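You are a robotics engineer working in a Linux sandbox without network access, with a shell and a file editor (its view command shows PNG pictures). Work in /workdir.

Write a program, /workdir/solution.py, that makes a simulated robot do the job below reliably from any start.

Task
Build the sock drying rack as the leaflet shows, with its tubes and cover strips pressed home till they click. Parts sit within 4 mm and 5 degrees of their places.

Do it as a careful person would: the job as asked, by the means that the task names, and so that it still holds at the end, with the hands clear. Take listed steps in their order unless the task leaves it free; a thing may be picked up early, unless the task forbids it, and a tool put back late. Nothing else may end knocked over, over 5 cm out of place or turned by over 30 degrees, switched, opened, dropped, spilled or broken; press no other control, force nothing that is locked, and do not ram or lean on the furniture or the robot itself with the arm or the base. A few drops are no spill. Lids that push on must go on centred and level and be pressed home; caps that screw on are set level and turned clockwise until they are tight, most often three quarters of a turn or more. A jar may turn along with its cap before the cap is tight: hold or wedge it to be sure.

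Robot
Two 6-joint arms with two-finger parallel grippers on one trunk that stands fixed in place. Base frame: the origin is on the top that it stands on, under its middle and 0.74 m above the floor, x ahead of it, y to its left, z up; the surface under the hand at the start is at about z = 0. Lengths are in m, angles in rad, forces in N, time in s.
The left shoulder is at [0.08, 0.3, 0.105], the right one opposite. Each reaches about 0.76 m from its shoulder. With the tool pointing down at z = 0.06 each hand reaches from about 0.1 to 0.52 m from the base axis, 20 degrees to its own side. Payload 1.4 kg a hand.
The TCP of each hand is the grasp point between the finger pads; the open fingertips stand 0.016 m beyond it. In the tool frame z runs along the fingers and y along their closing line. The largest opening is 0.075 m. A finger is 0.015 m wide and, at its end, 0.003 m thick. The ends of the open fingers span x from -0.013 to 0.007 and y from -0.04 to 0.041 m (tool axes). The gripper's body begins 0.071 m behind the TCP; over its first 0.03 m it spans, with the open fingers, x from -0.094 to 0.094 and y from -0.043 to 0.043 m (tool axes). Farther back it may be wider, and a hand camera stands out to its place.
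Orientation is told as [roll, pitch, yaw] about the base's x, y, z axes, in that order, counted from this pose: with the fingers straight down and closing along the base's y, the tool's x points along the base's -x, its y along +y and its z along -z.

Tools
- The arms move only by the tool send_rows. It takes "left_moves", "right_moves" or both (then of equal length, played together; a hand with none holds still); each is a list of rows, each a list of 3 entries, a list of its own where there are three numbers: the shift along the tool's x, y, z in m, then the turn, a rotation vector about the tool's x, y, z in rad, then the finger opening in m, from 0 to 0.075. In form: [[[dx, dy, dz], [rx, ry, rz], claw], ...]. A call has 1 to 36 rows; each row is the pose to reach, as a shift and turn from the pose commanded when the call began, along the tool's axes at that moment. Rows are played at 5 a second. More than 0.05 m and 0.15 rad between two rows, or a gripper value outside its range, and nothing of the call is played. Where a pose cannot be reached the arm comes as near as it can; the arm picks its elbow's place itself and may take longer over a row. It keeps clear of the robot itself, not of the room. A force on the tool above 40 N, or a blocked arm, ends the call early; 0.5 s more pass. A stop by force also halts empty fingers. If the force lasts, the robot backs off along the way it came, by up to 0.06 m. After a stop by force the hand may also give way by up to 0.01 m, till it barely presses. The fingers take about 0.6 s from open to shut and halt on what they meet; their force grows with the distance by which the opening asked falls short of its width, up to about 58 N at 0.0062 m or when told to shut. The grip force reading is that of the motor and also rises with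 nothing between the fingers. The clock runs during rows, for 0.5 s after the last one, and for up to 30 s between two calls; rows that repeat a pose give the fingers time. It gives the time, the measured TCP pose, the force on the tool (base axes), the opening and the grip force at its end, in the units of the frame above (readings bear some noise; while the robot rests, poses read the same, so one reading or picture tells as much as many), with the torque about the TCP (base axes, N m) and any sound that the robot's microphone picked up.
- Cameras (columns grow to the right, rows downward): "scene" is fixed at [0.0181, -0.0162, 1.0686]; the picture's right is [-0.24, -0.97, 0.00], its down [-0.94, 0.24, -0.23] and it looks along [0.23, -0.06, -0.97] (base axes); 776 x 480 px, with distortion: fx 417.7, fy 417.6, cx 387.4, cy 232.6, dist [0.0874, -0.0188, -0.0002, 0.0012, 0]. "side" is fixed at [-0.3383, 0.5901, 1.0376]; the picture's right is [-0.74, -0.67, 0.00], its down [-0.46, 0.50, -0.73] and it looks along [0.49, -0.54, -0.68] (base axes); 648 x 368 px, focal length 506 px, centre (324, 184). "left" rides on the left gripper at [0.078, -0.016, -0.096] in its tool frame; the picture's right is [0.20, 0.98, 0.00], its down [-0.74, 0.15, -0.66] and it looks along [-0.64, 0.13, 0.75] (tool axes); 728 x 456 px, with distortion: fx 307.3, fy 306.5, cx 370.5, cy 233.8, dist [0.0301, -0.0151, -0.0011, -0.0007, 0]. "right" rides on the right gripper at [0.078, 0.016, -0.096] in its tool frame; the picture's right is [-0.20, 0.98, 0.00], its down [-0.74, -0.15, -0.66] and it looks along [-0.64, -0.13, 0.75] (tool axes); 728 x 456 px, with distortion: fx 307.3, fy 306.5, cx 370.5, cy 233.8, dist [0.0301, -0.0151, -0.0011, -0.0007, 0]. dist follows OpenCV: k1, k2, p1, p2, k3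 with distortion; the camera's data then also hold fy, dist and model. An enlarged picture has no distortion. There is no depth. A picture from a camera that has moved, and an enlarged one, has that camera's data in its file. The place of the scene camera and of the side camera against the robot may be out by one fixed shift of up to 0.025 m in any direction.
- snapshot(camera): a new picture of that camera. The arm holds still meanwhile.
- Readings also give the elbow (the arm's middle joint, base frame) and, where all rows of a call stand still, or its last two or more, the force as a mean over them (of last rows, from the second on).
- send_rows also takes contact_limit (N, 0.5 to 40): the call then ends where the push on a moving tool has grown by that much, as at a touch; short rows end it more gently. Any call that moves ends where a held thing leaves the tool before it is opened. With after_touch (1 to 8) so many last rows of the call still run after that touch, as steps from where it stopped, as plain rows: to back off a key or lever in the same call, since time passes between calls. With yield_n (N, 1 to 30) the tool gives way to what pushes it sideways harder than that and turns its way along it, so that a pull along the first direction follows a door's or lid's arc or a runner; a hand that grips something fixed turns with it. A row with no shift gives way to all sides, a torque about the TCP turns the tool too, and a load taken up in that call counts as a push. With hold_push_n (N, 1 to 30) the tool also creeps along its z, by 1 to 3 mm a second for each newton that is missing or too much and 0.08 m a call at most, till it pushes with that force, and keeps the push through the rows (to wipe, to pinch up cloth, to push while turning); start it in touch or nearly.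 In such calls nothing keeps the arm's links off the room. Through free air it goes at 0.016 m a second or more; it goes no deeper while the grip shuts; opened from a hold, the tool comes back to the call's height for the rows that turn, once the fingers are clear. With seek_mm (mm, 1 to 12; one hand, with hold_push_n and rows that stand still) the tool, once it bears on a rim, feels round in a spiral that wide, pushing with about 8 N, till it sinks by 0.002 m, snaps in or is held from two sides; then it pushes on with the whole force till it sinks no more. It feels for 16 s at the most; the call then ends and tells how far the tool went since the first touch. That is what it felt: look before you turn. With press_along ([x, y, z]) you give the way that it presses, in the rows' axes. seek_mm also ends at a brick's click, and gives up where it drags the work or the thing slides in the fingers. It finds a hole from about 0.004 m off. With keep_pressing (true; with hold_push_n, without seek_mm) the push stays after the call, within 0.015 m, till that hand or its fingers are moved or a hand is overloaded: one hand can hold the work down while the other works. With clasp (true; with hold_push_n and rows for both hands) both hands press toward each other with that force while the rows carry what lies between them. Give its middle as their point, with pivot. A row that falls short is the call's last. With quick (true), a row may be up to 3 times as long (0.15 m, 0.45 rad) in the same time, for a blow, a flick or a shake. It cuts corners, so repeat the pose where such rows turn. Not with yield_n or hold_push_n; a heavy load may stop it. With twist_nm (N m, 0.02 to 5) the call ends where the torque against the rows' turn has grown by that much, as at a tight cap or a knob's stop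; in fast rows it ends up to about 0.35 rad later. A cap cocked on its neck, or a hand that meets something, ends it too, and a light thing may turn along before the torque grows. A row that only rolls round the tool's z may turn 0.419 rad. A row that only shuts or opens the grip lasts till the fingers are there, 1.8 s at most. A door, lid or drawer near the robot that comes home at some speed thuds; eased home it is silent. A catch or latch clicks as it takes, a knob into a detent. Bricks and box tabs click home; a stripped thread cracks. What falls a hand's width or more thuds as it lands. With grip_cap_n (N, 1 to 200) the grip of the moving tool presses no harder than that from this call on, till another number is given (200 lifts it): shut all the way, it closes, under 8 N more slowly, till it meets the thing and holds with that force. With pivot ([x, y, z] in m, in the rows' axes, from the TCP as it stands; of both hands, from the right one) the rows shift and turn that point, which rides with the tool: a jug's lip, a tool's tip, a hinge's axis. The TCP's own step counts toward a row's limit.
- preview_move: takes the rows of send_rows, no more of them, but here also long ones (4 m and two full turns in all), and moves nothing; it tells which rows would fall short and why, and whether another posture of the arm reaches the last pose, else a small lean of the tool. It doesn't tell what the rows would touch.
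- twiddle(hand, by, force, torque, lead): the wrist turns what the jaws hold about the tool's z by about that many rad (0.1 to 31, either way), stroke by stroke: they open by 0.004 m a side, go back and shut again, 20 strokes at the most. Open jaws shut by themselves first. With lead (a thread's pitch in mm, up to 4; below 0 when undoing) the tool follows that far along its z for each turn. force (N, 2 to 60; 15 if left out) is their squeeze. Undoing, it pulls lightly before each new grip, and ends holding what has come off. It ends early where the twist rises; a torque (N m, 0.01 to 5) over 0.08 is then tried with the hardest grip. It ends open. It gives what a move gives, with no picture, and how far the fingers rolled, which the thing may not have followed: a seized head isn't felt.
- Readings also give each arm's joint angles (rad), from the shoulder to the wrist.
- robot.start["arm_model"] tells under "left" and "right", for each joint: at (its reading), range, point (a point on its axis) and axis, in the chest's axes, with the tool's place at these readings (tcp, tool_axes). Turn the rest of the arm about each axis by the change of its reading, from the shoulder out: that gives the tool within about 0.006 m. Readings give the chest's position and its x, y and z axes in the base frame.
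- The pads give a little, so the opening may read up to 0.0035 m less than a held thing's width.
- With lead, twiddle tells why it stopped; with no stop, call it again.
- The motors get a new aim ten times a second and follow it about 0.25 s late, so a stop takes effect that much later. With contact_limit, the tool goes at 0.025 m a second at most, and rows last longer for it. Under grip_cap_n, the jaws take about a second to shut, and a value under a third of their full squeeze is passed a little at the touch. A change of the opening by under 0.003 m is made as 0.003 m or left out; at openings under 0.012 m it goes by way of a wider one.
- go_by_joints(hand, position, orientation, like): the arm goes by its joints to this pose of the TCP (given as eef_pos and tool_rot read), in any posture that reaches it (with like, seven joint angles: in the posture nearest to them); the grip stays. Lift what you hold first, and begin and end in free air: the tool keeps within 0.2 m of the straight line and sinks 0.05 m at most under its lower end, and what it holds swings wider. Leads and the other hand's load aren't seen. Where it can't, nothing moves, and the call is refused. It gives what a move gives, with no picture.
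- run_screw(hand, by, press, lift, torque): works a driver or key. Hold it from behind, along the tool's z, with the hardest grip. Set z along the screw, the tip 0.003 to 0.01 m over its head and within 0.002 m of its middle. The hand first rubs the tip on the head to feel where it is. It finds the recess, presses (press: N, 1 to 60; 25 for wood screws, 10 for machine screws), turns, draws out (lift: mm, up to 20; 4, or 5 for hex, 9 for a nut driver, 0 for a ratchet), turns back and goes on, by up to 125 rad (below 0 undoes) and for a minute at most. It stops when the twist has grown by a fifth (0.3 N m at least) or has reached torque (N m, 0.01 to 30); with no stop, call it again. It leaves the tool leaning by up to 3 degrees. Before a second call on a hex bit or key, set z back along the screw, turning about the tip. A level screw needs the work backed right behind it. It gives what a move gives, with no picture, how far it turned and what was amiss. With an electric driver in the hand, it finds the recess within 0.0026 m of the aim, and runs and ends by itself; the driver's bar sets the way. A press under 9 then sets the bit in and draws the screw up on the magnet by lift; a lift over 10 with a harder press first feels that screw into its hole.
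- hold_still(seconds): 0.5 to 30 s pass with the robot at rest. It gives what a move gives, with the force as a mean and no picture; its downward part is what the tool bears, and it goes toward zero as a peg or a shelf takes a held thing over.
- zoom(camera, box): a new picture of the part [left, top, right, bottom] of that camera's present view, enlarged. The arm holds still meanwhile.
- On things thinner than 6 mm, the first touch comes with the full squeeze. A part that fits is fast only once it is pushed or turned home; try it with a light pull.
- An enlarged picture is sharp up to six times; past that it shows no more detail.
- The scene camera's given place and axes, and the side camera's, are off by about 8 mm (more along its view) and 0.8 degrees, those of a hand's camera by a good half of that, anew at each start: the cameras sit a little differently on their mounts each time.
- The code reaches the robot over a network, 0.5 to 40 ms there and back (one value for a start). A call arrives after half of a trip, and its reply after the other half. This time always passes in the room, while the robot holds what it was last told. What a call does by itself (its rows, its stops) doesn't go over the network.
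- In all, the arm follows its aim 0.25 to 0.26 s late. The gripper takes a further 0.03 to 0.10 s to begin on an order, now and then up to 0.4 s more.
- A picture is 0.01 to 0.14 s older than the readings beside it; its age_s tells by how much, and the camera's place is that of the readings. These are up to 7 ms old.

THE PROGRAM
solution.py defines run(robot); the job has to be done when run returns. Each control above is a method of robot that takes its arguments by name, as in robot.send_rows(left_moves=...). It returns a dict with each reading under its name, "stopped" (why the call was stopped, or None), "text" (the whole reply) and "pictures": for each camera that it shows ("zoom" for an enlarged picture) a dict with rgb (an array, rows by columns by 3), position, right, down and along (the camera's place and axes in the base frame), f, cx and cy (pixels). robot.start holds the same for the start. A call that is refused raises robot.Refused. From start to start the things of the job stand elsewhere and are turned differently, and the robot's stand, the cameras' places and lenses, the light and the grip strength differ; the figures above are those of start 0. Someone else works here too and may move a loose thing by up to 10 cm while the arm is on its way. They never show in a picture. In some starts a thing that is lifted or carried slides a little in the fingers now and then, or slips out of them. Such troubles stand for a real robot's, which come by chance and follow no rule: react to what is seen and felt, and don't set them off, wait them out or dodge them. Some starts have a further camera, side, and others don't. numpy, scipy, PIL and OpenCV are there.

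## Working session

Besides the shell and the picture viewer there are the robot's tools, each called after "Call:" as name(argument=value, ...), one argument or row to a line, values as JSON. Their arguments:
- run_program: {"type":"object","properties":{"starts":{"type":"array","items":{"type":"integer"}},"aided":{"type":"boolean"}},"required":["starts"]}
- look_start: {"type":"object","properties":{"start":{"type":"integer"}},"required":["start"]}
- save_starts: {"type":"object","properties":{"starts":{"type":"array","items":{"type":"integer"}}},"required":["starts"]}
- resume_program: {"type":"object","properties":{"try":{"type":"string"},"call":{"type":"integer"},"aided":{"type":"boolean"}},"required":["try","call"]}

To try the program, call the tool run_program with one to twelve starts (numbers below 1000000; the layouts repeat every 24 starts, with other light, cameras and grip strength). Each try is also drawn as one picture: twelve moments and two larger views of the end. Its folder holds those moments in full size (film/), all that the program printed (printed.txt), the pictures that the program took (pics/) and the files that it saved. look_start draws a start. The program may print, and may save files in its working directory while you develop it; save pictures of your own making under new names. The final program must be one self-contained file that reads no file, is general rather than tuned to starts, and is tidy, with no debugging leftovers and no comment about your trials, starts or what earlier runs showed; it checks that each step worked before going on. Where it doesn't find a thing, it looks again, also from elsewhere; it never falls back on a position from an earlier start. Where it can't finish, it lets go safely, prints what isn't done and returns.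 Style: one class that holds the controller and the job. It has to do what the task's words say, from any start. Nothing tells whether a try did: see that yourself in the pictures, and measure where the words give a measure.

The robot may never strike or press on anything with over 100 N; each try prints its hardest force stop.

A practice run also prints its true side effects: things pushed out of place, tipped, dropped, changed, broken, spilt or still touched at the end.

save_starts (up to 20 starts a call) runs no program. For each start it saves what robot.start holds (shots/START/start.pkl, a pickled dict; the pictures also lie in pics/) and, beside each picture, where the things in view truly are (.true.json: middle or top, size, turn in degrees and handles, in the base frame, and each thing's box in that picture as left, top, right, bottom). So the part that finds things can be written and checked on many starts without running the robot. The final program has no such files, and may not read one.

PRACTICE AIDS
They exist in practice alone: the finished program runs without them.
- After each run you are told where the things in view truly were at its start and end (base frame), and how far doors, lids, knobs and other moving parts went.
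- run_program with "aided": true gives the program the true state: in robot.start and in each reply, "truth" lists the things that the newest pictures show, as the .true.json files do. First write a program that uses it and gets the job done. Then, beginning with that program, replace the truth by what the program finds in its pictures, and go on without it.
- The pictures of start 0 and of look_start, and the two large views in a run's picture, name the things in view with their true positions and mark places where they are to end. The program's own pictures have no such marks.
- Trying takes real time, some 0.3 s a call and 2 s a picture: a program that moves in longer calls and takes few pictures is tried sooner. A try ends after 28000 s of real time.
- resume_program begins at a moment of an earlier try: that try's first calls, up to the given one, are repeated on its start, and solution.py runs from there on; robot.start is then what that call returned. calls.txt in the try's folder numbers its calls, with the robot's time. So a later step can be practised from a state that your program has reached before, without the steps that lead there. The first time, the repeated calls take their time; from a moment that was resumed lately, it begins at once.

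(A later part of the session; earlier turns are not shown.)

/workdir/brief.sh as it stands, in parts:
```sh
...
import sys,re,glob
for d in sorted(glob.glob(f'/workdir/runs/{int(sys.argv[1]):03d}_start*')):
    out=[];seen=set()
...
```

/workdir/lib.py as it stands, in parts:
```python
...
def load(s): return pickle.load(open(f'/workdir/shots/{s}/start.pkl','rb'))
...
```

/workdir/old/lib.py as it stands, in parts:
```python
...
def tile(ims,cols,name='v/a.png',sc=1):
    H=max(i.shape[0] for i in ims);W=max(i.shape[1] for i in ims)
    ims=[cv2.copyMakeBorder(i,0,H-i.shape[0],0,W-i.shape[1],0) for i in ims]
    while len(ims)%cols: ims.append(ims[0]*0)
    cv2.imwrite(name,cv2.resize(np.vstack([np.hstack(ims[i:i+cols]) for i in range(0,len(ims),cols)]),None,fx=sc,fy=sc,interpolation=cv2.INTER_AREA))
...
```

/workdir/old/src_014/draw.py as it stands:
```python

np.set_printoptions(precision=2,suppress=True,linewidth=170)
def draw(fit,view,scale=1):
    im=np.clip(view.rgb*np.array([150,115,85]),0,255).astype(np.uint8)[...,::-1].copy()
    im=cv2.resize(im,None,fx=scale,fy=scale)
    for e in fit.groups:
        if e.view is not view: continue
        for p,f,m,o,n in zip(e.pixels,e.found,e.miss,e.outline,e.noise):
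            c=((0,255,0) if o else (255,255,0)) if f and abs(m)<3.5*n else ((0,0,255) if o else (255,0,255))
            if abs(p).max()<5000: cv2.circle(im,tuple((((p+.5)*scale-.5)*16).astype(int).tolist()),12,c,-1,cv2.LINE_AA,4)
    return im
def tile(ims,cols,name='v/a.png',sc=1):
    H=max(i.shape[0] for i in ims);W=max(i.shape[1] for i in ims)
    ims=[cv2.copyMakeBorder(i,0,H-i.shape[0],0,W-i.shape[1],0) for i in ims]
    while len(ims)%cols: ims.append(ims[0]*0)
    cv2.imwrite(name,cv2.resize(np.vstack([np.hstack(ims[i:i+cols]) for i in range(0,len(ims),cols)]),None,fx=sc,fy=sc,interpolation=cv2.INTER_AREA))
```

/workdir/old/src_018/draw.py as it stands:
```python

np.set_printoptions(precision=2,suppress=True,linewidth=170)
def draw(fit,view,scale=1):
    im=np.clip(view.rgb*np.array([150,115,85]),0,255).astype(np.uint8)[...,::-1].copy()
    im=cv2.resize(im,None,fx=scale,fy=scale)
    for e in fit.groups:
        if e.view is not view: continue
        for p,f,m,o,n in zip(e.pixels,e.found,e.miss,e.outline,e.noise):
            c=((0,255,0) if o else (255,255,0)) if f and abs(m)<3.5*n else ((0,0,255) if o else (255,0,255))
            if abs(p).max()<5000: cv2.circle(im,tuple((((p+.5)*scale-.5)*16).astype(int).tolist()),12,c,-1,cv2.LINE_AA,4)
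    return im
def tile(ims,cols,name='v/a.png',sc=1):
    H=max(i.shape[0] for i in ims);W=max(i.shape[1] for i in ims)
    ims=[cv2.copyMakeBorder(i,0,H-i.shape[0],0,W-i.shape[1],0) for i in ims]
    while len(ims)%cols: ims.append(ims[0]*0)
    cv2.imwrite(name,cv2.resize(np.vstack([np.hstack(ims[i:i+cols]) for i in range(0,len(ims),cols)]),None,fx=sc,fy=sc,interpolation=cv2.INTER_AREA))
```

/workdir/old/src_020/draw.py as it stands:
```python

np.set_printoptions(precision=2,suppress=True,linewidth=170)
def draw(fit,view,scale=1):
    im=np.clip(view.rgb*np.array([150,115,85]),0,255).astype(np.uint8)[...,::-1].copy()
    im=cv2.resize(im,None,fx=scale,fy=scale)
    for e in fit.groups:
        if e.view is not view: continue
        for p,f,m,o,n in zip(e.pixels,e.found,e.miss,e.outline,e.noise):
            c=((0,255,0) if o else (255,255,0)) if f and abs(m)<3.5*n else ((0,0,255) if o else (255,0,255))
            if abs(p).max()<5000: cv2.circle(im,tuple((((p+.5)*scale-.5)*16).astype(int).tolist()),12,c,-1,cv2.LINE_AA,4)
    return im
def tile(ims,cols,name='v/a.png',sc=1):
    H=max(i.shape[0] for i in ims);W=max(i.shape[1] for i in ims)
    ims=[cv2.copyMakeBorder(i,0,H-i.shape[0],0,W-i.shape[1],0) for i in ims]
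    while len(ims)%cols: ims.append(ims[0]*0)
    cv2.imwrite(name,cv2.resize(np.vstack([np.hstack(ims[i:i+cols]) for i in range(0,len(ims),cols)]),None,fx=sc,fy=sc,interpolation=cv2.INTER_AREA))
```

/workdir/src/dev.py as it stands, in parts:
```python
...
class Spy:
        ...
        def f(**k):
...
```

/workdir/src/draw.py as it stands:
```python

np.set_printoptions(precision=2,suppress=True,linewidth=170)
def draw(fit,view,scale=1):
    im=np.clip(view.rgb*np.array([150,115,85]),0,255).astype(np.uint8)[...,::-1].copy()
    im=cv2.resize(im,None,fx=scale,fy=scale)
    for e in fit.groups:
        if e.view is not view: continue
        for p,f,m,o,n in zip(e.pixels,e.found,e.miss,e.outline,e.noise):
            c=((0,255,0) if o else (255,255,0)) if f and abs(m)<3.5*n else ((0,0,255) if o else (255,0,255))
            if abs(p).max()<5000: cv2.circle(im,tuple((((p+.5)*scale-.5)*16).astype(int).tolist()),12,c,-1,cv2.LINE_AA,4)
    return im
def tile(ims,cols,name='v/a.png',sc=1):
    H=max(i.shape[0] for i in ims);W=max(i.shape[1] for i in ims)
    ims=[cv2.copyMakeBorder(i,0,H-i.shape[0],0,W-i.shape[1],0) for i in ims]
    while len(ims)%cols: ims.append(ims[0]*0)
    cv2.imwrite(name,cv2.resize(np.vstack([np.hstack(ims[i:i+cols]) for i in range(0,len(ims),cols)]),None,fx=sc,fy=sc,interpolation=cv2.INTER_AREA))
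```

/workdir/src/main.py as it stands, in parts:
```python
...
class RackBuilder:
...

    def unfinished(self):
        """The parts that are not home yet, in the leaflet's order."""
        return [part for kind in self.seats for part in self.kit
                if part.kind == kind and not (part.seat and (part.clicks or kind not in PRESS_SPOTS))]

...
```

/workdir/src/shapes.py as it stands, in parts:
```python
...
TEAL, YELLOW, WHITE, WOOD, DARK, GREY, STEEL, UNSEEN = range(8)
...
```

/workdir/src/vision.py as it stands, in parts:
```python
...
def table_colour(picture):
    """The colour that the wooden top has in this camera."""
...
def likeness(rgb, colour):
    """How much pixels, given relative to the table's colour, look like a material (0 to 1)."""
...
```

```bash
cd /workdir && cat src/kin.py | head -120; cat mock.py
```

```text
"""Builds the sock drying rack: four tubes, two rails, six rods and two cover strips, in that order.

All poses are found by fitting edge models of the parts to the pictures. The same fits
calibrate the cameras and the arms, whose readings alone are too coarse for the push fits.
"""

import contextlib
import itertools
import re
from types import SimpleNamespace

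import cv2
import numpy as np
from scipy.optimize import least_squares, linear_sum_assignment
from scipy.spatial import ConvexHull
from scipy.spatial.transform import Rotation

# ---------------------------------------------------------------- poses

EX, EY, UP = np.eye(3)
TOOL_DOWN = np.diag([-1.0, 1.0, -1.0, 1.0])


def unit(v):
    v = np.asarray(v, float)
    return v / np.maximum(np.linalg.norm(v, axis=-1, keepdims=True), 1e-12)


def shifted(offset):
    offset = np.asarray(offset, float)
    T = np.tile(np.eye(4), offset.shape[:-1] + (1, 1))
    T[..., :3, 3] = offset
    return T


def turned(axis, angle):
    """Rotation about coordinate axis 0, 1 or 2, for one angle or an array of them."""
    i, j = (axis + 1) % 3, (axis + 2) % 3
    T = np.tile(np.eye(4), np.shape(angle) + (1, 1))
    T[..., i, i] = T[..., j, j] = np.cos(angle)
    T[..., j, i] = np.sin(angle)
    T[..., i, j] = -T[..., j, i]
    return T


def inv(T):
    return np.linalg.inv(T)


def apply(T, points):
    return np.asarray(points, float) @ T[:3, :3].T + T[:3, 3]


def twist(T):
    """Shift and rotation vector of a pose, or of an array of poses."""
    return np.concatenate([T[..., :3, 3], Rotation.from_matrix(T[..., :3, :3]).as_rotvec()], -1)


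def untwist(v):
    T = shifted(v[..., :3])
    T[..., :3, :3] = Rotation.from_rotvec(v[..., 3:]).as_matrix()
    return T


def levelled(T):
    """The pose with the same place and heading, standing flat on the table."""
    return shifted(T[:3, 3] * (1, 1, 0)) @ turned(2, np.arctan2(T[1, 0], T[0, 0]))


def spread(shift, turn):
    """Standard deviations of a pose, from millimetres and degrees along its own axes."""
    return np.r_[np.broadcast_to(shift, 3) * 1e-3, np.radians(np.broadcast_to(turn, 3))]


def read_pose(reply, hand):
    turn = Rotation.from_euler("xyz", reply[hand + "_tool_rot"]).as_rotvec()
    return untwist(np.r_[reply[hand + "_eef_pos"], turn]) @ TOOL_DOWN


def camera_pose(picture):
    T = shifted(picture["position"])
    T[:3, :3] = np.array([picture["right"], picture["down"], picture["along"]]).T
    return untwist(twist(T))


# ---------------------------------------------------------------- arm model

ARM_FOOT = {"left": (0.06, 0.3, 0.105), "right": (0.06, -0.3, 0.105)}
JOINT_AXES = (2, 1, 1, 1, 0, 2)  # yaw, shoulder, elbow, wrist pitch, wrist side, roll
JOINT_PLACES = ((0, 0, 0), (0.02, 0, 0), (0, 0, 0.264), (-0.06, 0, 0.245), (0, 0, 0.0741), (0, 0, 0))
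TCP_OFFSET = np.array([0.044, 0.0, 0.1661])
Q_LOW = np.array([-2.58, -1.0, 0.4, -1.532, -1.35, -2.055])
Q_HIGH = np.array([2.58, 2.05, 3.0, 1.532, 1.35, 2.055])
FRICTION = np.array([0.008, 0.018, 0.02, 0.02, 0.02, 0.015])  # rad by which a joint stops short
STIFFNESS = np.array([80.0, 80.0, 80.0, 10.0, 10.0, 10.0])  # N m per rad
MASSES = ((1, 1.47, (0, 0, 0.13)), (2, 0.98, (-0.054, 0, 0.12)), (4, 0.85, (0, 0, -0.01)), (5, 0.6, (0, 0, 0.07)))


def link_frames(q):
    """The frames of the six links and of the tool, relative to the arm's foot."""
    q = np.asarray(q, float)
    frames, T = [], np.eye(4)
    for i, (axis, place) in enumerate(zip(JOINT_AXES, JOINT_PLACES)):
        joint = turned(axis, q[..., i])
        joint[..., :3, 3] = place
        T = T @ joint
        frames.append(T)
    return np.stack(frames + [T @ shifted(TCP_OFFSET)], -3)


def joint_angles(T):
    """The posture for tool poses given relative to the arm's foot; NaN where out of reach."""
    wrist = T[..., :3, 3] - T[..., :3, :3] @ TCP_OFFSET
    yaw = np.arctan2(wrist[..., 1], wrist[..., 0])
    L = turned(2, -yaw) @ T
    pitch = np.arctan2(L[..., 0, 2], L[..., 2, 2]) % (2 * np.pi)
    out = np.hypot(wrist[..., 0], wrist[..., 1]) - 0.02 - 0.0741 * np.sin(pitch)
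    high = wrist[..., 2] - 0.0741 * np.cos(pitch)
    upper, fore = 0.264, np.hypot(0.245, 0.06)
    cosine = (out ** 2 + high ** 2 - upper ** 2 - fore ** 2) / (2 * upper * fore)
# crude offline stand-in for the robot (logic smoke test): mock.py S [fault ...]; faults: slide:N drop:N move:N (N = pick number)
import os,sys;os.environ['OPENBLAS_NUM_THREADS']='1'
from lib import *
from t3 import world
RGB=np.array([(35,110,105),(200,150,45),(200,185,175),(75,45,30),(35,30,28),(105,100,105),(125,115,110),(70,65,65)],np.float32)
TRUE={'base':('rack base',.017),'rail':('notched rail',.0235),'strip':('cover strip',.005),'rod':('drying rod',0),'tube':('upright tube',.08),'holder':('tube holder',.016)}
def cloud(t): return apply(where(t),t.shape.edges[:,:3]),np.abs(t.shape.edges[:,6])*np.hypot(*(t.shape.edges[:,3:6]@where(t)[:2,:3].T).T)
def bottom(t): p,r=cloud(t);return (p[:,2]-r).min()
class Mock:
    class Refused(Exception): pass
    def __init__(m,s,faults):
        m.W,m.base=world(s);m.start=load(s);m.seats=make_seats(m.base);m.faults=faults;m.picks=0;m.t=0;m.rng=np.random.default_rng(s);m.due=None
        m.arms={h:make_arm(h,m.start) for h in ARM_FOOT};m.cams={k:dict(p) for k,p in m.start['pictures'].items()}
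        for a in m.arms.values(): a.aim=link_frames(a.q)[6];m.pose(a,a.q)
        for k in('scene','left','right'): m.start['pictures'][k]=m.picture(k)
        m.start['truth']=m.truth()
    def truth(m): return [dict(name=TRUE[t.kind][0],centre=apply(where(t),(0,0,TRUE[t.kind][1])).round(3),tilt=round(np.degrees(np.arccos(min(1,abs(where(t)[2,2])))))) for t in m.W if t.kind in TRUE]
    def pose(m,a,q):
        a.q=q;F=true_frames(a.hand,a.errors,q)
        for i,l in a.links.items(): l.local=F[i]
        for s,f in zip((-1,1),a.fingers): f.local=shifted(s*a.gap/2*EY)
    def picture(m,k,box=None):
        p=dict(m.cams[k]);h,w=p['rgb'].shape[:2];p.pop('dist',0);p['fy']=p['f']
        if box: z=w/(box[2]-box[0]);p.update(f=p['f']*z,fy=p['f']*z,cx=(p['cx']-box[0])*z,cy=(p['cy']-box[1])*z)
        C=camera_pose(p) if k=='scene' else where(m.arms[k].camera);v,u=np.mgrid[:h,:w]
        rays=np.float32(np.stack([(u-p['cx'])/p['f'],(v-p['cy'])/p['f'],np.ones((h,w))],-1));im=np.tile(np.float32([150,115,80]),(h,w,1));Z=np.full((h,w),9.)
        for t in m.W+[x for a in m.arms.values() for x in[*a.links.values(),*a.fingers]]:
            T=inv(where(t))@C
            for so in t.shape.solids:
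                if not hasattr(so,'v'):
                    from scipy.spatial import HalfspaceIntersection as H;so.v=H(so.planes,__import__('scipy.optimize').optimize.linprog([0,0,0,-1],np.c_[so.planes[:,:3],np.ones(len(so.planes))],-so.planes[:,3],bounds=(None,None)).x[:3]).intersections
                V=apply(inv(T),so.v)
                if V[:,2].max()<.01: continue
                px=np.clip(V[:,:2]/np.maximum(V[:,2:],.005)*p['f']+(p['cx'],p['cy']),-2e4,2e4);lo=np.clip(px.min(0)-1,0,(w,h)).astype(int);hi=np.clip(px.max(0)+2,0,(w,h)).astype(int)
                if (hi<=lo).any(): continue
                M=np.zeros((hi-lo)[::-1],np.uint8);hl=cv2.convexHull(np.int32(px-lo+.5));cv2.fillConvexPoly(M,hl,1);cv2.polylines(M,[hl],True,1,2);i,j=np.nonzero(M);i+=lo[1];j+=lo[0]
                N=np.float32(so.planes[:,:3]@T[:3,:3]);sl=rays[i,j]@N.T+1e-9;cut=-np.float32(so.planes@T[:,3])/sl;e=np.where(sl<0,cut,-9);f=e.argmax(1);e=e.max(1)
                ok=(e>0)&(e<np.where(sl>0,cut,9).min(1))&(e<Z[i,j]);col=RGB[GREY if t.kind=='base' and so.colour==UNSEEN else so.colour]
                Z[i[ok],j[ok]]=e[ok];im[i[ok],j[ok]]=col*(.9+.14*(N@C[:3,:3].T@unit((.3,.2,1))))[f[ok],None]
        return dict(p,rgb=np.uint8(np.clip(cv2.GaussianBlur(im,(0,0),.6),0,255)))
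    def snapshot(m,camera): return dict(text='',pictures={camera:m.picture(camera)},truth=m.truth())
    def zoom(m,camera,box): return dict(text='',pictures={'zoom':m.picture(camera,box)},truth=m.truth())
    def reply(m,text=''):
        r=dict(text=text,stopped=None,time=m.t)
        for h,a in m.arms.items():
            T=shifted(ARM_FOOT[h])@link_frames(a.q)[6]@TOOL_DOWN
            r.update({h+'_eef_pos':T[:3,3],h+'_tool_rot':Rotation.from_matrix(T[:3,:3]).as_euler('xyz'),h+'_finger_gap':a.gap,h+'_joint angles':[0]*7,h+'_ft_force':0})
        return r
    def go_by_joints(m,hand,**k): a=m.arms[hand];a.aim=link_frames(a.q)[6];return m.reply()
    def hold_still(m,seconds): return m.reply()
    def seat_of(m,t):
        c=apply(where(t),(0,0,TRUE[t.kind][1]));s=min(m.seats[t.kind],key=lambda s:np.linalg.norm(where(s)[:2,3]-c[:2]))
        return (s,c[2]-TRUE[t.kind][1]-where(s)[2,3]) if np.linalg.norm(where(s)[:2,3]-c[:2])<.016 else (None,bottom(t)+.003)
    def under(m,a):
        tip=apply(where(a.tool),(.0015,0,.0145))
        for t in m.W:
            if t.seat and t.kind in PRESS_SPOTS and a.gap<.002 and covers(t,tip) and (t.kind=='strip' or tip[2]<.17): return t,tip[2]-cloud(t)[0][:,2].max()
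        return None,1
    def height(m,a): return m.seat_of(a.load)[1] if a.load else m.under(a)[1]
    def fall(m,a):
        t,a.load=a.load,None;s,z=m.seat_of(t);T=where(t);c=apply(T,(0,0,TRUE[t.kind][1]))
        if s and z<.01: put(t,where(s),None,None);t.seat=s
        elif t.kind=='tube' and z<.015 and abs(T[2,2])>.9: put(t,shifted([*c[:2],.005]),None,None)
        elif t.kind=='rod' and .015<c[2]<.03: put(t,T,None,None)
        else:
            x=T[:3,2 if t.kind=='tube' else 0];put(t,shifted([*c[:2],TRAY_FLOOR*covers(m.base,c)])@turned(2,np.arctan2(x[1],x[0]))@LYING.get(t.kind,np.eye(4)),None,None)
    def send_rows(m,**k):
        (key,rows),=k.items();a=m.arms[key[:-6]];A=a.aim;text='';assert len(rows)<=36
        for d,r,o in rows:
            T=A@untwist(np.r_[d,r]);s=twist(inv(a.aim)@T);assert np.linalg.norm(s[:3])<.05 and np.linalg.norm(s[3:])<.15 and 0<=o<=.075
            a.aim=T;cmd=joint_angles(T);m.t+=.2
            if np.isnan(cmd).any(): continue
            q0,q1=a.q,np.clip(a.q,cmd-.7*FRICTION,cmd+.7*FRICTION);floor=min(m.height(a)-1e-4,-3e-4)
            f=0
            for g in np.linspace(0,1,21)[1:] if m.height(a)<.02 else [1]:
                m.pose(a,q0+g*(q1-q0))
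                if m.height(a)<floor: break
                f=g
            m.pose(a,q0+f*(q1-q0))
            t=a.load or m.under(a)[0]
            if f<1 and t and t.kind==('tube' if a.load else t.kind) and not t.clicks and np.abs(cmd-a.q).max()>.07 and m.seat_of(t)[0]: t.clicks=1;text='heard: snap'
            if a.load and o>a.gap: m.fall(a)
            if not a.load:
                for t in m.W:
                    if t.kind in m.seats and o<HANDLING[t.kind].width<a.gap and distance_to(obstacles_of([t]),apply(where(a.tool),[[(0,0,.008)]]),0)[0]<.006:
                        a.load=t;t.seat=None;t.clicks=0;put(t,where(t),a.tool,None);t.local[1,3]-=apply(t.local,(0,0,TRUE[t.kind][1]))[1];a.gap=HANDLING[t.kind].width-.001;m.picks+=1;m.due=m.t+m.rng.uniform(2.5,5);break
                else: a.gap=o
            if a.load and m.due and m.t>m.due:
                m.due=None;t=a.load
                if f'slide:{m.picks}' in m.faults: t.local=t.local@shifted(-.017*(UP if t.kind=='tube' else EX))
                if f'drop:{m.picks}' in m.faults: m.fall(a);a.gap=0
                if f'move:{m.picks}' in m.faults: m.base.local=shifted((.03,.02,0))@m.base.local@turned(2,.1);[put(x,where(x.seat),None,None) for x in m.W if x.seat]
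        m.pose(a,a.q);m.t+=.5;return m.reply(text)
if __name__=='__main__':
    s=int(sys.argv[1]);m=Mock(s,sys.argv[2:]);code=open('solution.py').read();d=f'runs/000_start{s}';os.system(f'rm -rf {d}');os.makedirs(d);os.chdir(d)
    G={};exec(compile(code,'/workdir/solution.py','exec'),G);G['leaflet_pose']=lambda *a:m.W[-1].local;G['run'](m);print('mock',s,'seated',sum(bool(t.seat) for t in m.W),'clicks',sum(t.clicks for t in m.W))
```

```bash
cd /workdir && ls runs/020_start98/pics | head -20; grep -n "holder" runs/020_start109/log.txt | sed -n 1,12p | cut -c1-220;  awk -F'[[ ]' '$2>=176 && $2<=190' runs/020_start109/log.txt | cut -c1-200; grep -n "locate" runs/020_start99/log.txt | head -14 | cut -c1-150;  grep -n "locate" runs/020_start117/log.txt | head -14 | cut -c1-150
```

```text
000_left.json
000_left.png
000_right.json
000_right.png
000_scene.json
000_scene.png
000_side.json
000_side.png
010_scene.json
010_scene.png
011_zoom.json
011_zoom.png
012_zoom.json
012_zoom.png
013_zoom.json
013_zoom.png
014_zoom.json
014_zoom.png
015_zoom.json
015_zoom.png
24:[14 20s]   ALIGN holder holder [  35.    10.     0.     0.     0.  -235.6]
25:[14 20s]   fit 7 scene: holder 0.31/93 tube 0.89/445
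26:[14 20s] locate holder True holder@[478.6  -2.2  16. ]
27:[14 20s]   fit 8 scene: base 0.99/345 holder 0.34/247 rail 0.96/1030 rod 0.93/775 strip 0.96/1225 tube 0.91/1233
40:[14 20s] holder@[478.7  -2.4  16. ]
54:[25 60s]   fit 13 left: base 0.99/112 holder 0.51/71 rail 0.96/234 strip 0.81/324 tube 0.87/472
56:[27 64s]   fit 14 left: base 0.94/17 holder 0.54/93 rail 0.99/340 strip 0.98/284 tube 0.77/447
69:[43 113s]   fit 20 right: base 0.31/36 holder 0.11/85 rail 0.94/191 rod 0.97/465 strip 0.90/256 tube 0.79/190
72:[47 124s]   fit 21 scene: base 0.96/258 holder 0.43/94 rail 0.98/476 rod 0.98/633 strip 1.00/491 tube 0.93/459
76:[49 124s]   fit 23 scene: holder 0.31/95 tube 0.86/444
80:[54 139s]   fit 24 left: base 1.00/54 holder 0.23/48 strip 1.00/123 tube 0.87/396 | scene: holder 0.21/42 strip 1.00/79 tube 0.63/134
89:[65 164s]   fit 25 left: base 1.00/20 holder 0.38/71 rail 0.82/163 strip 0.70/328 tube 0.96/131 | scene: base 0.96/55 rail 0.80/66 rod 0.95/97 | right: base 0.96/136 holder 0.54/63 strip 0.93/159 tube 0.83/294
[178 386s]   fit 45 scene: base 1.00/229 holder 0.36/109 rail 0.98/476 rod 0.98/633 strip 1.00/491 tube 0.77/460
[178 386s]       base [ 0.   0.  -0.  -0.1  0.1  0. ]
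[179 386s]   fit 46 scene: base 0.97/205 tube 0.92/334
[179 386s]       base [-0.1 -0.1  0.  -0.1  0.2  0.8]
[180 386s]   fit 47 scene: holder 0.26/106 tube 0.50/111
[180 386s]       holder [ 0.3 -0.   0.   0.  -0.   0.4] tube [ 0.1 -0.1  0.   2.6 -4.3 -0. ]
[180 386s] !! LOSE holder [478.9  -2.1  16. ]
[182 386s]   ALIGN holder holder [  7.5   7.5   0.    0.    0.  314.2]
[182 386s]   fit 48 scene: holder 0.26/104 tube 0.60/111
[182 386s]       holder [-0.2 -0.3 -0.   0.   0.  -2.1] tube [-0.   0.1 -0.   0.6 20.9  0. ]
[183 386s]   ALIGN holder holder [ -35.   -12.5    0.     0.     0.  -314.2]
[183 386s]   fit 49 scene: holder 0.12/40 tube 0.40/50
[183 386s]       holder [  0.2  -1.   -0.   -0.    0.  -19.7] tube [ 0.   0.   0.  -0.7 -1.2  0. ]
[184 386s]   ALIGN holder holder [  2.5 -12.5   0.    0.    0.  -52.4]
[184 386s]   fit 50 scene: holder 0.59/74
[184 386s]       holder [-0.1 -1.2  0.  -0.  -0.   4.7] tube [ 0.  0.  0. -0.  0. -0.]
[185 386s]   ALIGN holder holder [ -12.5  -12.5    0.     0.     0.  -130.9]
[185 386s]   fit 51 scene: holder 0.14/74 tube 0.67/12
[185 386s]       holder [ 0.1 -1.2  0.   0.   0.  -5.1] tube [ 0.  -0.  -0.   1.6  4.6  0. ]
[186 386s]   ALIGN holder holder [-35.   -2.5   0.    0.    0.   -0. ]
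[186 386s]   fit 52 scene: holder 0.20/81 tube 0.42/111
[186 386s]       holder [ 0.3 -1.8  0.   0.  -0.  30.3] tube [ -0.   -0.1   0.    6.9 -11.8  -0. ]
[186 386s] locate holder False holder@[ 245. -455.   16.]
[190 397s]   ALIGN holder holder [ 12.5 -12.5   0.    0.    0.  157.1]
[190 397s]   fit 53 scene: holder 0.13/31 tube 0.90/49
[190 397s]       holder [-0.4  2.   0.   0.  -0.  14. ] tube [-0.  -0.  -0.  28.7 -3.5  0. ]
5:[8 20s] locate base True base true [ 250. -168.   17.] tilt 0 est-true [ 2.7 10.   0. ]
9:[9 20s] locate rail True rail true [ 349. -500.   24.] tilt 0 est-true [ 7.2 11.8 -0.5]
13:[10 20s] locate rail True rail true [ 400. -470.   24.] tilt 0 est-true [ 6.3 12.6 -0.5]
17:[11 20s] locate strip True strip true [ 291. -450.    5.] tilt 0 est-true [ 5.8 11.5 -0. ]
27:[14 20s] locate strip False strip true [ 291. -450.    5.] tilt 0 est-true [-23.5 -10.    0. ]
29:[15 20s] locate rest True rest@[337.6 187.8  -0. ]
32:[16 20s] locate holder True holder@[ 489.2 -443.8   16. ]
34:[19 38s] locate strip False strip true [ 291. -450.    5.] tilt 0 est-true [-23.5 -10.    0. ]
38:[23 46s] locate strip False strip true [ 145. -523.    5.] tilt 0 est-true [-37.5 -22.    0. ]
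92:[58 132s] locate strip False strip true [ 291. -450.    5.] tilt 0 est-true [-41.  -22.5   0. ]
93:[61 141s] locate strip False strip true [ 291. -450.    5.] tilt 0 est-true [-41.  -22.5   0. ]
97:[65 149s] locate strip False strip true [ 145. -523.    5.] tilt 0 est-true [-37.5 -22.    0. ]
161:[115 234s] locate strip False strip true [ 291. -450.    5.] tilt 0 est-true [-56.   22.5   0. ]
162:[118 243s] locate strip False strip true [ 291. -450.    5.] tilt 0 est-true [-56.   22.5   0. ]
5:[8 21s] locate base True base true [353. 172.  17.] tilt 0 est-true [-16.6  10.1   0. ]
9:[9 21s] locate rail True rail true [ 325. -118.   24.] tilt 0 est-true [-15.3  10.3  -0.5]
13:[10 21s] locate rail True rail true [ 565. -106.   24.] tilt 0 est-true [-16.4  11.4  -0.5]
19:[12 21s] locate strip True strip true [ 270. -109.    5.] tilt 0 est-true [-15.3  10.   -0. ]
22:[13 21s] locate strip False strip true [88.  2.  5.] tilt 0 est-true [-15.5  10.5   0. ]
24:[14 21s] locate rest True rest@[300.1 563.5   0. ]
27:[15 21s] locate holder True holder@[396.7 -85.5  16. ]
31:[19 39s] locate strip False strip true [88.  2.  5.] tilt 0 est-true [-15.5  10.5   0. ]
34:[23 47s] locate strip False strip true [88.  2.  5.] tilt 0 est-true [-15.5  10.5   0. ]
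84:[58 134s] locate strip False strip true [88.  2.  5.] tilt 0 est-true [-15.5   8.    0. ]
87:[62 142s] locate strip False strip true [88.  2.  5.] tilt 0 est-true [-15.5  10.5   0. ]
90:[66 150s] locate strip False strip true [88.  2.  5.] tilt 0 est-true [-15.5  10.5   0. ]
141:[112 236s] locate strip False strip true [88.  2.  5.] tilt 0 est-true [-15.5   8.    0. ]
144:[116 245s] locate strip False strip true [88.  2.  5.] tilt 0 est-true [-15.5  10.5   0. ]
```

```bash
cd /workdir && python3 - <<'P'
from lib import *
ims=[cv2.imread(f) for f in ['runs/020_start98/pics/010_scene.png','runs/020_start109/pics/010_scene.png','runs/020_start99/pics/010_scene.png','runs/020_start117/pics/010_scene.png','runs/020_start109/fits/007.jpg','runs/020_start117/fits/005.jpg']]
tile(ims,2,sc=1.0)
P
sed -n 17,27p runs/020_start99/log.txt | cut -c1-150; sed -n 19,23p runs/020_start117/log.txt | cut -c1-150
```

```text
[11 20s] locate strip True strip true [ 291. -450.    5.] tilt 0 est-true [ 5.8 11.5 -0. ]
[12 20s]   ALIGN strip strip [-22.5   0.    0.    0.    0.    0. ]
[12 20s]   fit 5 scene: strip 0.51/79
[12 20s]       strip [ -1.3  -0.6  -0.   -0.   -0.  -23.6]
[13 20s]   ALIGN strip strip [-35.  -12.5   0.    0.    0.  -78.5]
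[13 20s]   fit 6 scene: strip 0.12/102
[13 20s]       strip [ -3.1   0.4  -0.    0.   -0.  -24.2]
[14 20s]   ALIGN strip strip [ 2.5 10.   0.   0.   0.  78.5]
[14 20s]   fit 7 scene: strip 0.16/91
[14 20s]       strip [ 0.   1.1 -0.   0.   0.   1.9]
[14 20s] locate strip False strip true [ 291. -450.    5.] tilt 0 est-true [-23.5 -10.    0. ]
[12 21s] locate strip True strip true [ 270. -109.    5.] tilt 0 est-true [-15.3  10.   -0. ]
[13 21s]   fit 6 scene: strip 0.60/164
[13 21s]       strip [ -0.8   0.7  -0.    0.   -0.  -11. ]
[13 21s] locate strip False strip true [88.  2.  5.] tilt 0 est-true [-15.5  10.5   0. ]
[14 21s]   fit 7 scene: rod 0.84/595
```

View /workdir/v/a.png

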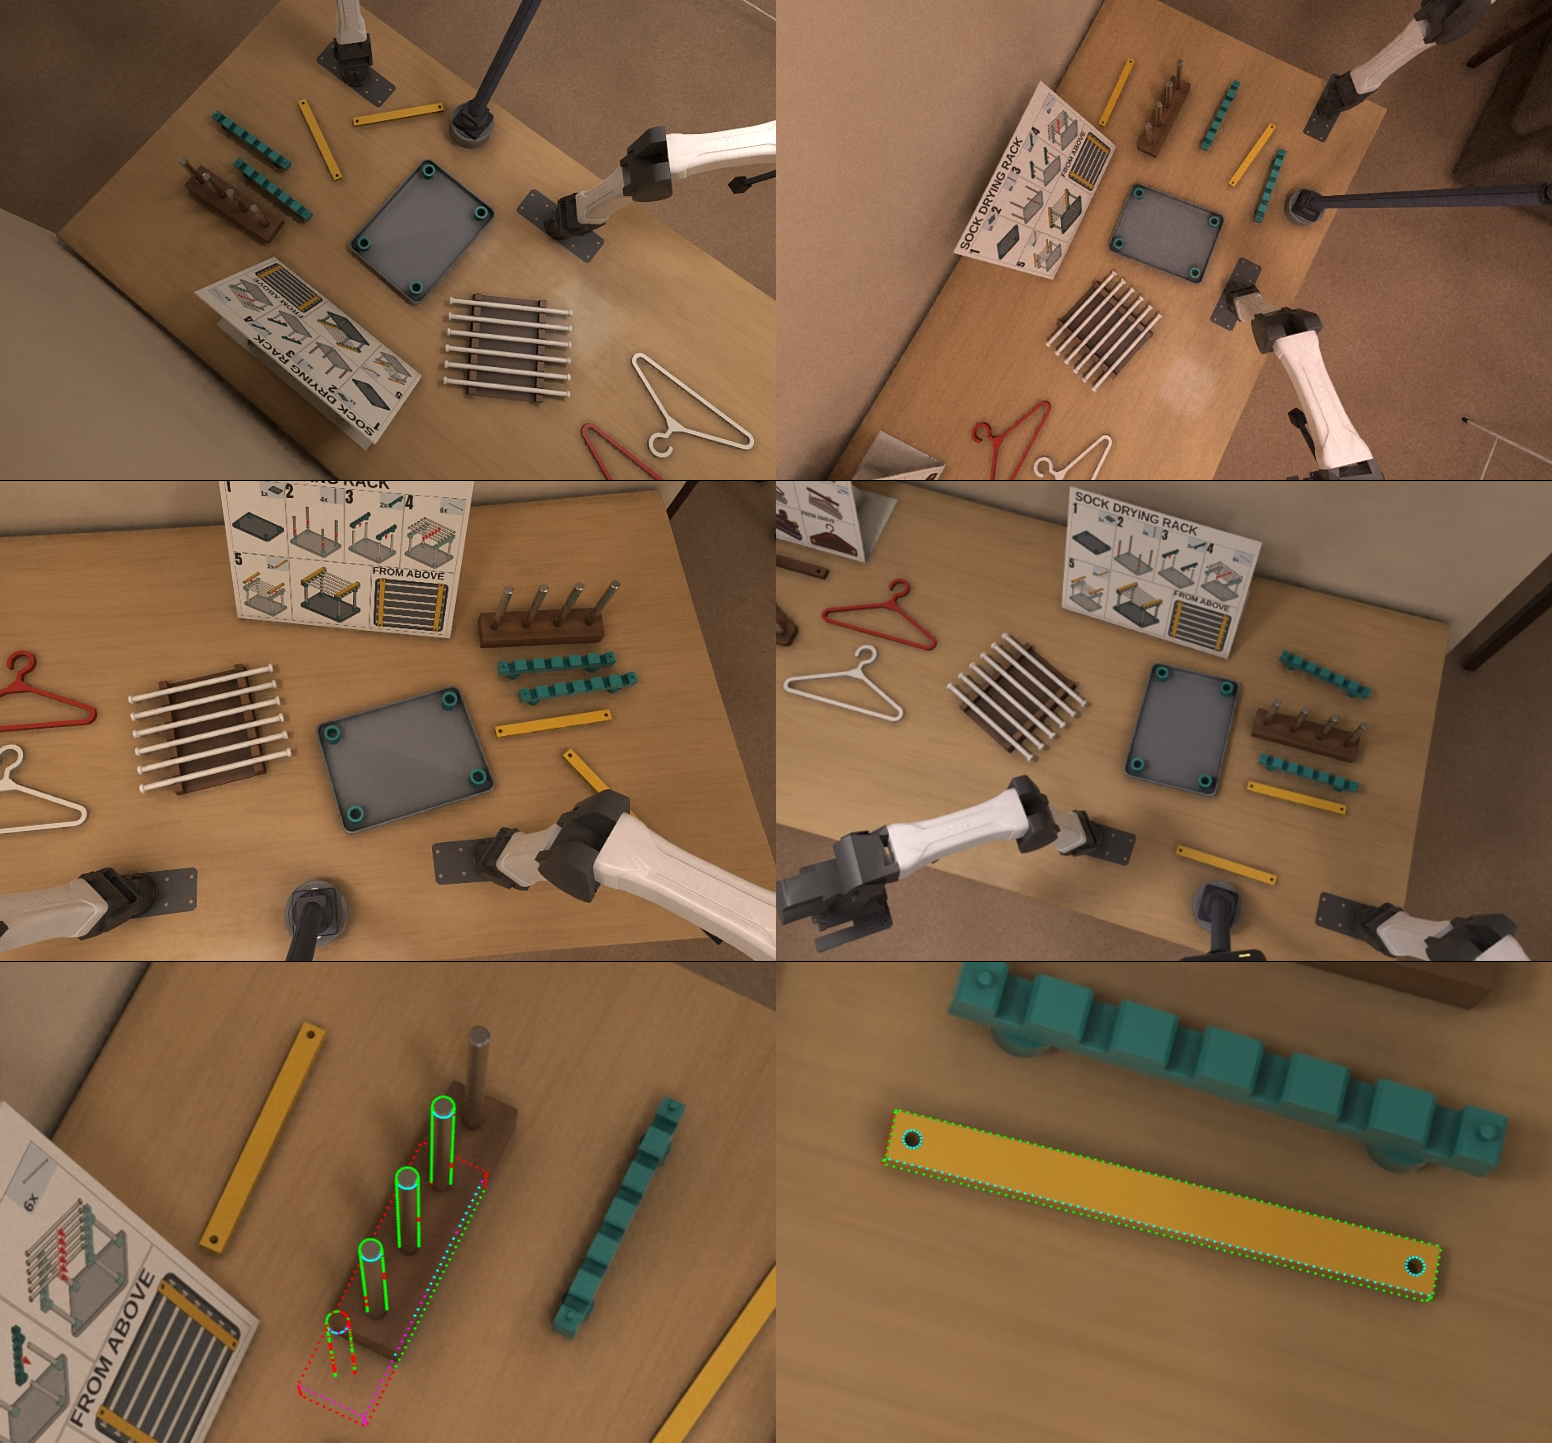

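```bash
cd /workdir && python3 - <<'P'
from lib import *
import json
ims=[cv2.imread(f) for f in ['runs/020_start117/fits/006.jpg','runs/020_start99/fits/005.jpg']]
for s in (98,109):
    d=f'runs/020_start{s}/pics/'
    j=json.load(open(d+'010_scene.json'));
    if s==98: print(j)
    p0=dict(rgb=cv2.imread(d+'000_scene.png')[...,::-1])
    rgb=cv2.GaussianBlur(cv2.imread(d+'010_scene.png')[...,::-1].astype(np.float32),(0,0),.8);t=table_colour(p0)
    ims.append(cv2.cvtColor(np.uint8(255*likeness((rgb+8)/(t+8),WOOD)),cv2.COLOR_GRAY2BGR))
tile(ims,2,sc=.7)
P
ls shots | wc -l; ls shots | tr '\n' ' '; ls runs | tr '\n' ' '
```

```text
{'position': [0.5807, 0.2271, 1.4263], 'right': [-0.626, 0.7798, 0.0], 'down': [0.759, 0.6093, -0.2295], 'along': [-0.179, -0.1437, -0.9733], 'f': 649.1, 'cx': 387.4, 'cy': 232.6, 'fy': 648.9, 'dist': [0.0874, -0.0188, -0.0002, 0.0012, 0], 'model': 'radial', 'age_s': 0.034}
24
0 1 10 11 12 13 14 15 16 17 18 19 2 20 21 22 23 3 4 5 6 7 8 9 000_start11 000_start7 003_start5 004_start17 005_start17 006_start17 007_start17 007_start7 008_start12 009_start7 010_start7 011_start0 011_start11 011_start14 011_start21 012_start0 012_start10 012_start14 012_start17 012_start2 012_start3 012_start5 012_start8 013_start8 014_start1 014_start10 014_start11 014_start13 014_start14 014_start2 014_start3 014_start4 014_start5 014_start6 015_start10 015_start11 016_start1 016_start13 016_start4 016_start8 017_start1 017_start13 017_start14 018_start1 018_start11 018_start13 018_start20 018_start5 020_start100 020_start102 020_start104 020_start106 020_start108 020_start109 020_start115 020_start117 020_start118 020_start96 020_start98 020_start99 
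```

View /workdir/v/a.png

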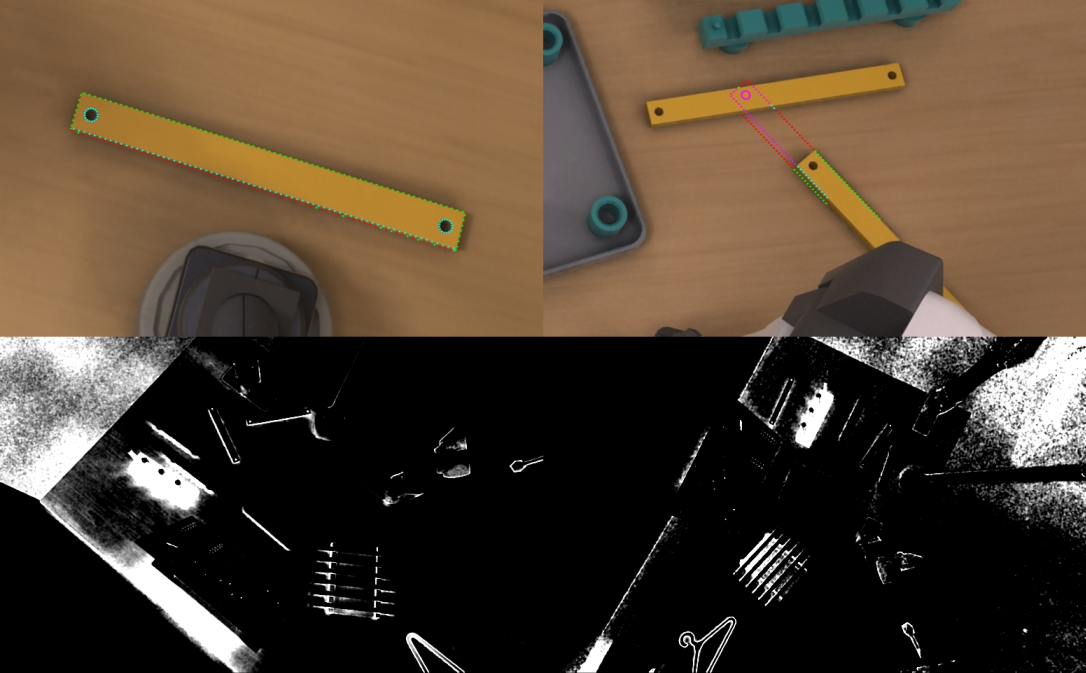

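```bash
cd /workdir; grep -H "ALIGN" runs/020_start*/log.txt | grep -v "holder" | awk '$4=="grip"' | cut -c9-120 | head -40; for s in 96 115 102; do grep -E "^\[[0-9]+ [0-9]+s\] +rod true" runs/020_start$s/log.txt | tail -6 | cut -c1-100; grep "base true" runs/020_start$s/log.txt | tail -1; done
```

```text
_start100/log.txt:[205 460s]   ALIGN grip tube [ -0.   -0.    2.    0.  -31.4   0. ]
_start100/log.txt:[213 471s]   ALIGN grip tube [  0.    0.    2.   -0.  -20.9   0. ]
_start100/log.txt:[328 711s]   ALIGN grip rod [-0.   0.  -2.   0.  20.9 -0. ]
_start100/log.txt:[332 716s]   ALIGN grip rod [ 0.   0.  -1.   0.  20.9 -0. ]
_start100/log.txt:[336 722s]   ALIGN grip rod [-0.  -0.  -1.   0.  20.9  0. ]
_start100/log.txt:[340 728s]   ALIGN grip rod [ 0.   0.  -1.   0.  20.9 -0. ]
_start100/log.txt:[344 733s]   ALIGN grip rod [-0.  -0.  -1.   0.  20.9  0. ]
_start100/log.txt:[418 880s]   ALIGN grip rod [ 0.   0.  -2.  -0.  10.5  0. ]
_start100/log.txt:[505 1035s]   ALIGN grip rod [  0.   -0.    2.   -0.  -10.5   0. ]
_start100/log.txt:[537 1098s]   ALIGN grip rod [-0.   0.  -2.  -0.  20.9 -0. ]
_start100/log.txt:[541 1104s]   ALIGN grip rod [-0.   0.  -1.  -0.  20.9 -0. ]
_start100/log.txt:[545 1110s]   ALIGN grip rod [ 0.   0.  -1.  -0.  10.5  0. ]
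_start100/log.txt:[585 1187s]   ALIGN grip strip [ 0.   0.   0.  -0.  10.5  0. ]
_start100/log.txt:[589 1193s]   ALIGN grip strip [ 0. -0. -1. -0.  0. -0.]
_start100/log.txt:[593 1199s]   ALIGN grip strip [ 0. -0. -1.  0.  0.  0.]
_start100/log.txt:[597 1205s]   ALIGN grip strip [ 0.   0.  -0.   0.  10.5 -0. ]
_start100/log.txt:[601 1211s]   ALIGN grip strip [ 0.   0.   0.   0.  10.5 -0. ]
_start100/log.txt:[605 1217s]   ALIGN grip strip [ 0.   0.   0.   0.  10.5 -0. ]
_start102/log.txt:[65 166s]   ALIGN grip tube [   0.     0.     8.    -0.  -104.7    0. ]
_start102/log.txt:[69 172s]   ALIGN grip tube [-0.   0.  -5.   0.  62.8  0. ]
_start102/log.txt:[162 356s]   ALIGN grip tube [  0.    0.    1.   -0.  -10.5  -0. ]
_start102/log.txt:[490 1002s]   ALIGN grip rod [  0.    0.   -1.    0.  -10.5  -0. ]
_start104/log.txt:[63 159s]   ALIGN grip tube [ 1.  0. -0. -0. -0. -0.]
_start104/log.txt:[195 431s]   ALIGN grip tube [4. 0. 0. 0. 0. 0.]
_start104/log.txt:[278 608s]   ALIGN grip rail [ 0. -0. -1. -0. -0. -0.]
_start104/log.txt:[278 608s]   ALIGN grip rail [ 1. -0.  0. -0. -0. -0.]
_start104/log.txt:[353 755s]   ALIGN grip rod [-0.   0.  -3.  -0.  20.9 -0. ]
_start104/log.txt:[353 755s]   ALIGN grip rod [-1.  0.  0.  0. -0.  0.]
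_start104/log.txt:[357 760s]   ALIGN grip rod [-0.   0.  -2.   0.  20.9  0. ]
_start104/log.txt:[361 766s]   ALIGN grip rod [ 0.  0. -4. -0.  0.  0.]
_start104/log.txt:[361 766s]   ALIGN grip rod [-1. -0.  0. -0.  0.  0.]
_start104/log.txt:[365 772s]   ALIGN grip rod [ -0.    0.    1.   -0.  -10.5  -0. ]
_start104/log.txt:[369 778s]   ALIGN grip rod [ -0.   -0.    2.   -0.  -20.9   0. ]
_start104/log.txt:[373 784s]   ALIGN grip rod [  0.    0.    2.   -0.  -10.5  -0. ]
_start104/log.txt:[405 852s]   ALIGN grip rod [ 0.  0.  1. -0. -0.  0.]
_start104/log.txt:[409 857s]   ALIGN grip rod [ -0.    0.    1.    0.  -10.5  -0. ]
_start104/log.txt:[413 863s]   ALIGN grip rod [ 0.  0.  1. -0.  0.  0.]
_start104/log.txt:[417 868s]   ALIGN grip rod [  0.    0.   -2.    0.  -20.9   0. ]
_start104/log.txt:[421 874s]   ALIGN grip rod [  0.    0.   -1.    0.  -20.9  -0. ]
_start104/log.txt:[425 880s]   ALIGN grip rod [  0.    0.   -0.   -0.  -10.5   0. ]
[578 1139s]     rod true [ 307. -239.  183.] tilt 56 est-true [11.7  4.5  0.6]
[578 1139s]     rod true [ 305. -170.  183.] tilt 56 est-true [13.7  3.8  0.7]
[578 1139s]     rod true [ 306. -205.  183.] tilt 56 est-true [13.1  4.4  0.8]
[578 1139s]     rod true [ 301. -103.  183.] tilt 34 est-true [15.   4.6  0.7]
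[578 1139s]     rod true [ 308. -273.  183.] tilt 32 est-true [11.3  3.5  0.8]
[578 1139s]     rod true [ 303. -137.  183.] tilt 11 est-true [13.9  4.5  0.5]
[721 1424s]     base true [ 306. -188.   17.] tilt 0 est-true [13.1  4.4 -0. ]
[594 1176s]     rod true [ 320. -261.  183.] tilt 56 est-true [24.3 -5.2 -0.4]
[594 1176s]     rod true [ 319. -295.  183.] tilt 56 est-true [23.1 -3.9  1.6]
[594 1176s]     rod true [ 323. -160.  183.] tilt 34 est-true [24.7 -4.3 -0.1]
[594 1176s]     rod true [ 319. -228.  183.] tilt 7 est-true [23.7 -4.4 -0.2]
[594 1176s]     rod true [ 322. -194.  183.] tilt 34 est-true [24.6 -4.4 -0.2]
[594 1176s]     rod true [ 317. -330.  183.] tilt 11 est-true [23.1 -4.3  0.4]
[704 1396s]     base true [ 319. -243.   17.] tilt 0 est-true [23.4 -5.3 -0. ]
[588 1187s]     rod true [ 257. -139.  183.] tilt 56 est-true [2.8 3.7 0.8]
[588 1187s]     rod true [ 358. -128.  183.] tilt 56 est-true [2.9 4.4 0.3]
[588 1187s]     rod true [ 324. -129.  183.] tilt 56 est-true [2.4 3.5 0.6]
[588 1187s]     rod true [ 291. -135.  183.] tilt 34 est-true [2.3 3.8 0.8]
[588 1187s]     rod true [ 425. -118.  183.] tilt 34 est-true [2.5 4.8 0.1]
[588 1187s]     rod true [ 392. -124.  183.] tilt 56 est-true [2.6 4.4 0.5]
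[698 1412s]     base true [ 342. -128.   17.] tilt 0 est-true [ 2.2  3.6 -0. ]
```

```bash
cd /workdir && python3 - <<'P'
import glob,re,numpy as np,pickle,os
for d in sorted(glob.glob('runs/020_start*')):
    out=[]
    for l in open(d+'/log.txt'):
        m=re.match(r'\[(\d+) .*ALIGN (grip|rail|strip|rod|tube) (\w+) \[(.*)\]',l)
        if m and int(m[1])>44:
            v=np.array(m[4].split(),float)
            if (abs(v[:3]).max()>4 or abs(v[3:]).max()>45) and (m[2]=='grip'): out.append(f'{m[1]}:{m[3]} x{v[0]:.0f} z{v[2]:.0f} p{v[4]:.0f}')
    print(d[14:],'; '.join(out))
P
cat > fin.py <<'P'
# fin.py RUN : true end errors of the parts against the base (from the last truth that the program saw)
import sys,glob,pickle,os,numpy as np
for d in sorted(glob.glob(f'/workdir/runs/{int(sys.argv[1]):03d}_start*')):
    for n in sorted((int(f[:-4]) for f in os.listdir(d+'/rp')),reverse=True):
        k,a,p,t=pickle.load(open(f'{d}/rp/{n}.pkl','rb'))
        if k=='snapshot' and a['camera']=='scene' and t: break
    b=[x for x in t if x['name']=='rack base'][0]
    tu=np.array([x['centre'] for x in t if x['name']=='upright tube' and abs(x['centre'][2]-.086)<.002 and np.linalg.norm(np.subtract(x['centre'],b['centre'])[:2])<.14])
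    ra=np.array([x['centre'] for x in t if x['name']=='notched rail' and x['centre'][2]>.1]+[x['centre'] for x in t if x['name']=='cover strip' and x['centre'][2]>.1])
    if len(ra)<2: print(d[-8:],'unfinished');continue
    u=np.linalg.svd(ra[:,:2]-ra[:,:2].mean(0))[2][0];c=np.array(b['centre'][:2])
    print(d.split('_')[-1],'rods along',sorted(round(float((x['centre'][:2]-c)@u)*1000,1) for x in t if x['name']=='drying rod' and x['centre'][2]>.1),'z',sorted({round(x['centre'][2]*1000) for x in t if x['name'] in('drying rod','cover strip','notched rail','upright tube')}))
P
python3 fin.py 20; python3 fin.py 18
```

```text
100 
102 65:tube x0 z8 p-105; 69:tube x-0 z-5 p63
104 
106 
108 
109 
115 152:tube x-22 z0 p-0
117 
118 
96 
98 
99 
start100 rods along [-0.2, -0.1, 0.2, 0.3, 0.5, 1.4] z [86, 174, 183, 194]
start102 rods along [-0.9, -0.9, 1.4, 1.5, 1.8, 1.9] z [86, 174, 183, 194]
start104 rods along [-2.3, -0.4, 0.4, 0.4, 0.5, 0.6] z [86, 174, 183, 194]
start106 rods along [-2.3, -0.8, -0.7, -0.7, -0.2, -0.2] z [86, 174, 183, 194]
start108 rods along [-1.0, -1.0, -0.6, -0.4, -0.2, 0.1] z [86, 174, 183, 194]
start109 unfinished
start115 rods along [-2.4, -2.1, -1.9, -1.1, 0.1, 0.4] z [86, 174, 183, 194]
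start117 rods along [-2.3, -1.9, -1.7, -1.6, -1.4, -1.0] z [86, 174, 183, 194]
start118 rods along [-2.1, -1.6, -0.9, -0.9, -0.4, 0.9] z [86, 174, 183, 194]
start96 rods along [0.4, 0.6, 0.8, 1.1, 2.0, 2.2] z [86, 174, 183, 194]
_start98 unfinished
start99 rods along [-0.6, 0.5, 0.6, 1.6, 1.7, 1.8] z [86, 174, 183, 194]
start1 rods along [-2.5, -1.9, -1.3, -1.2, -0.5, 0.1] z [86, 174, 183, 194]
start11 rods along [-0.9, -0.8, -0.4, -0.1, 0.4, 0.7] z [86, 174, 183, 194]
start13 rods along [-0.3, -0.1, 2.0, 2.0, 2.1, 2.1] z [86, 174, 183, 194]
start20 rods along [-2.6, -2.0, -1.9, -1.6, -1.1, -0.4] z [86, 174, 183, 194]
start5 rods along [-0.4, 0.0, 0.2, 0.7, 0.8, 1.1] z [86, 174, 183, 194]
```

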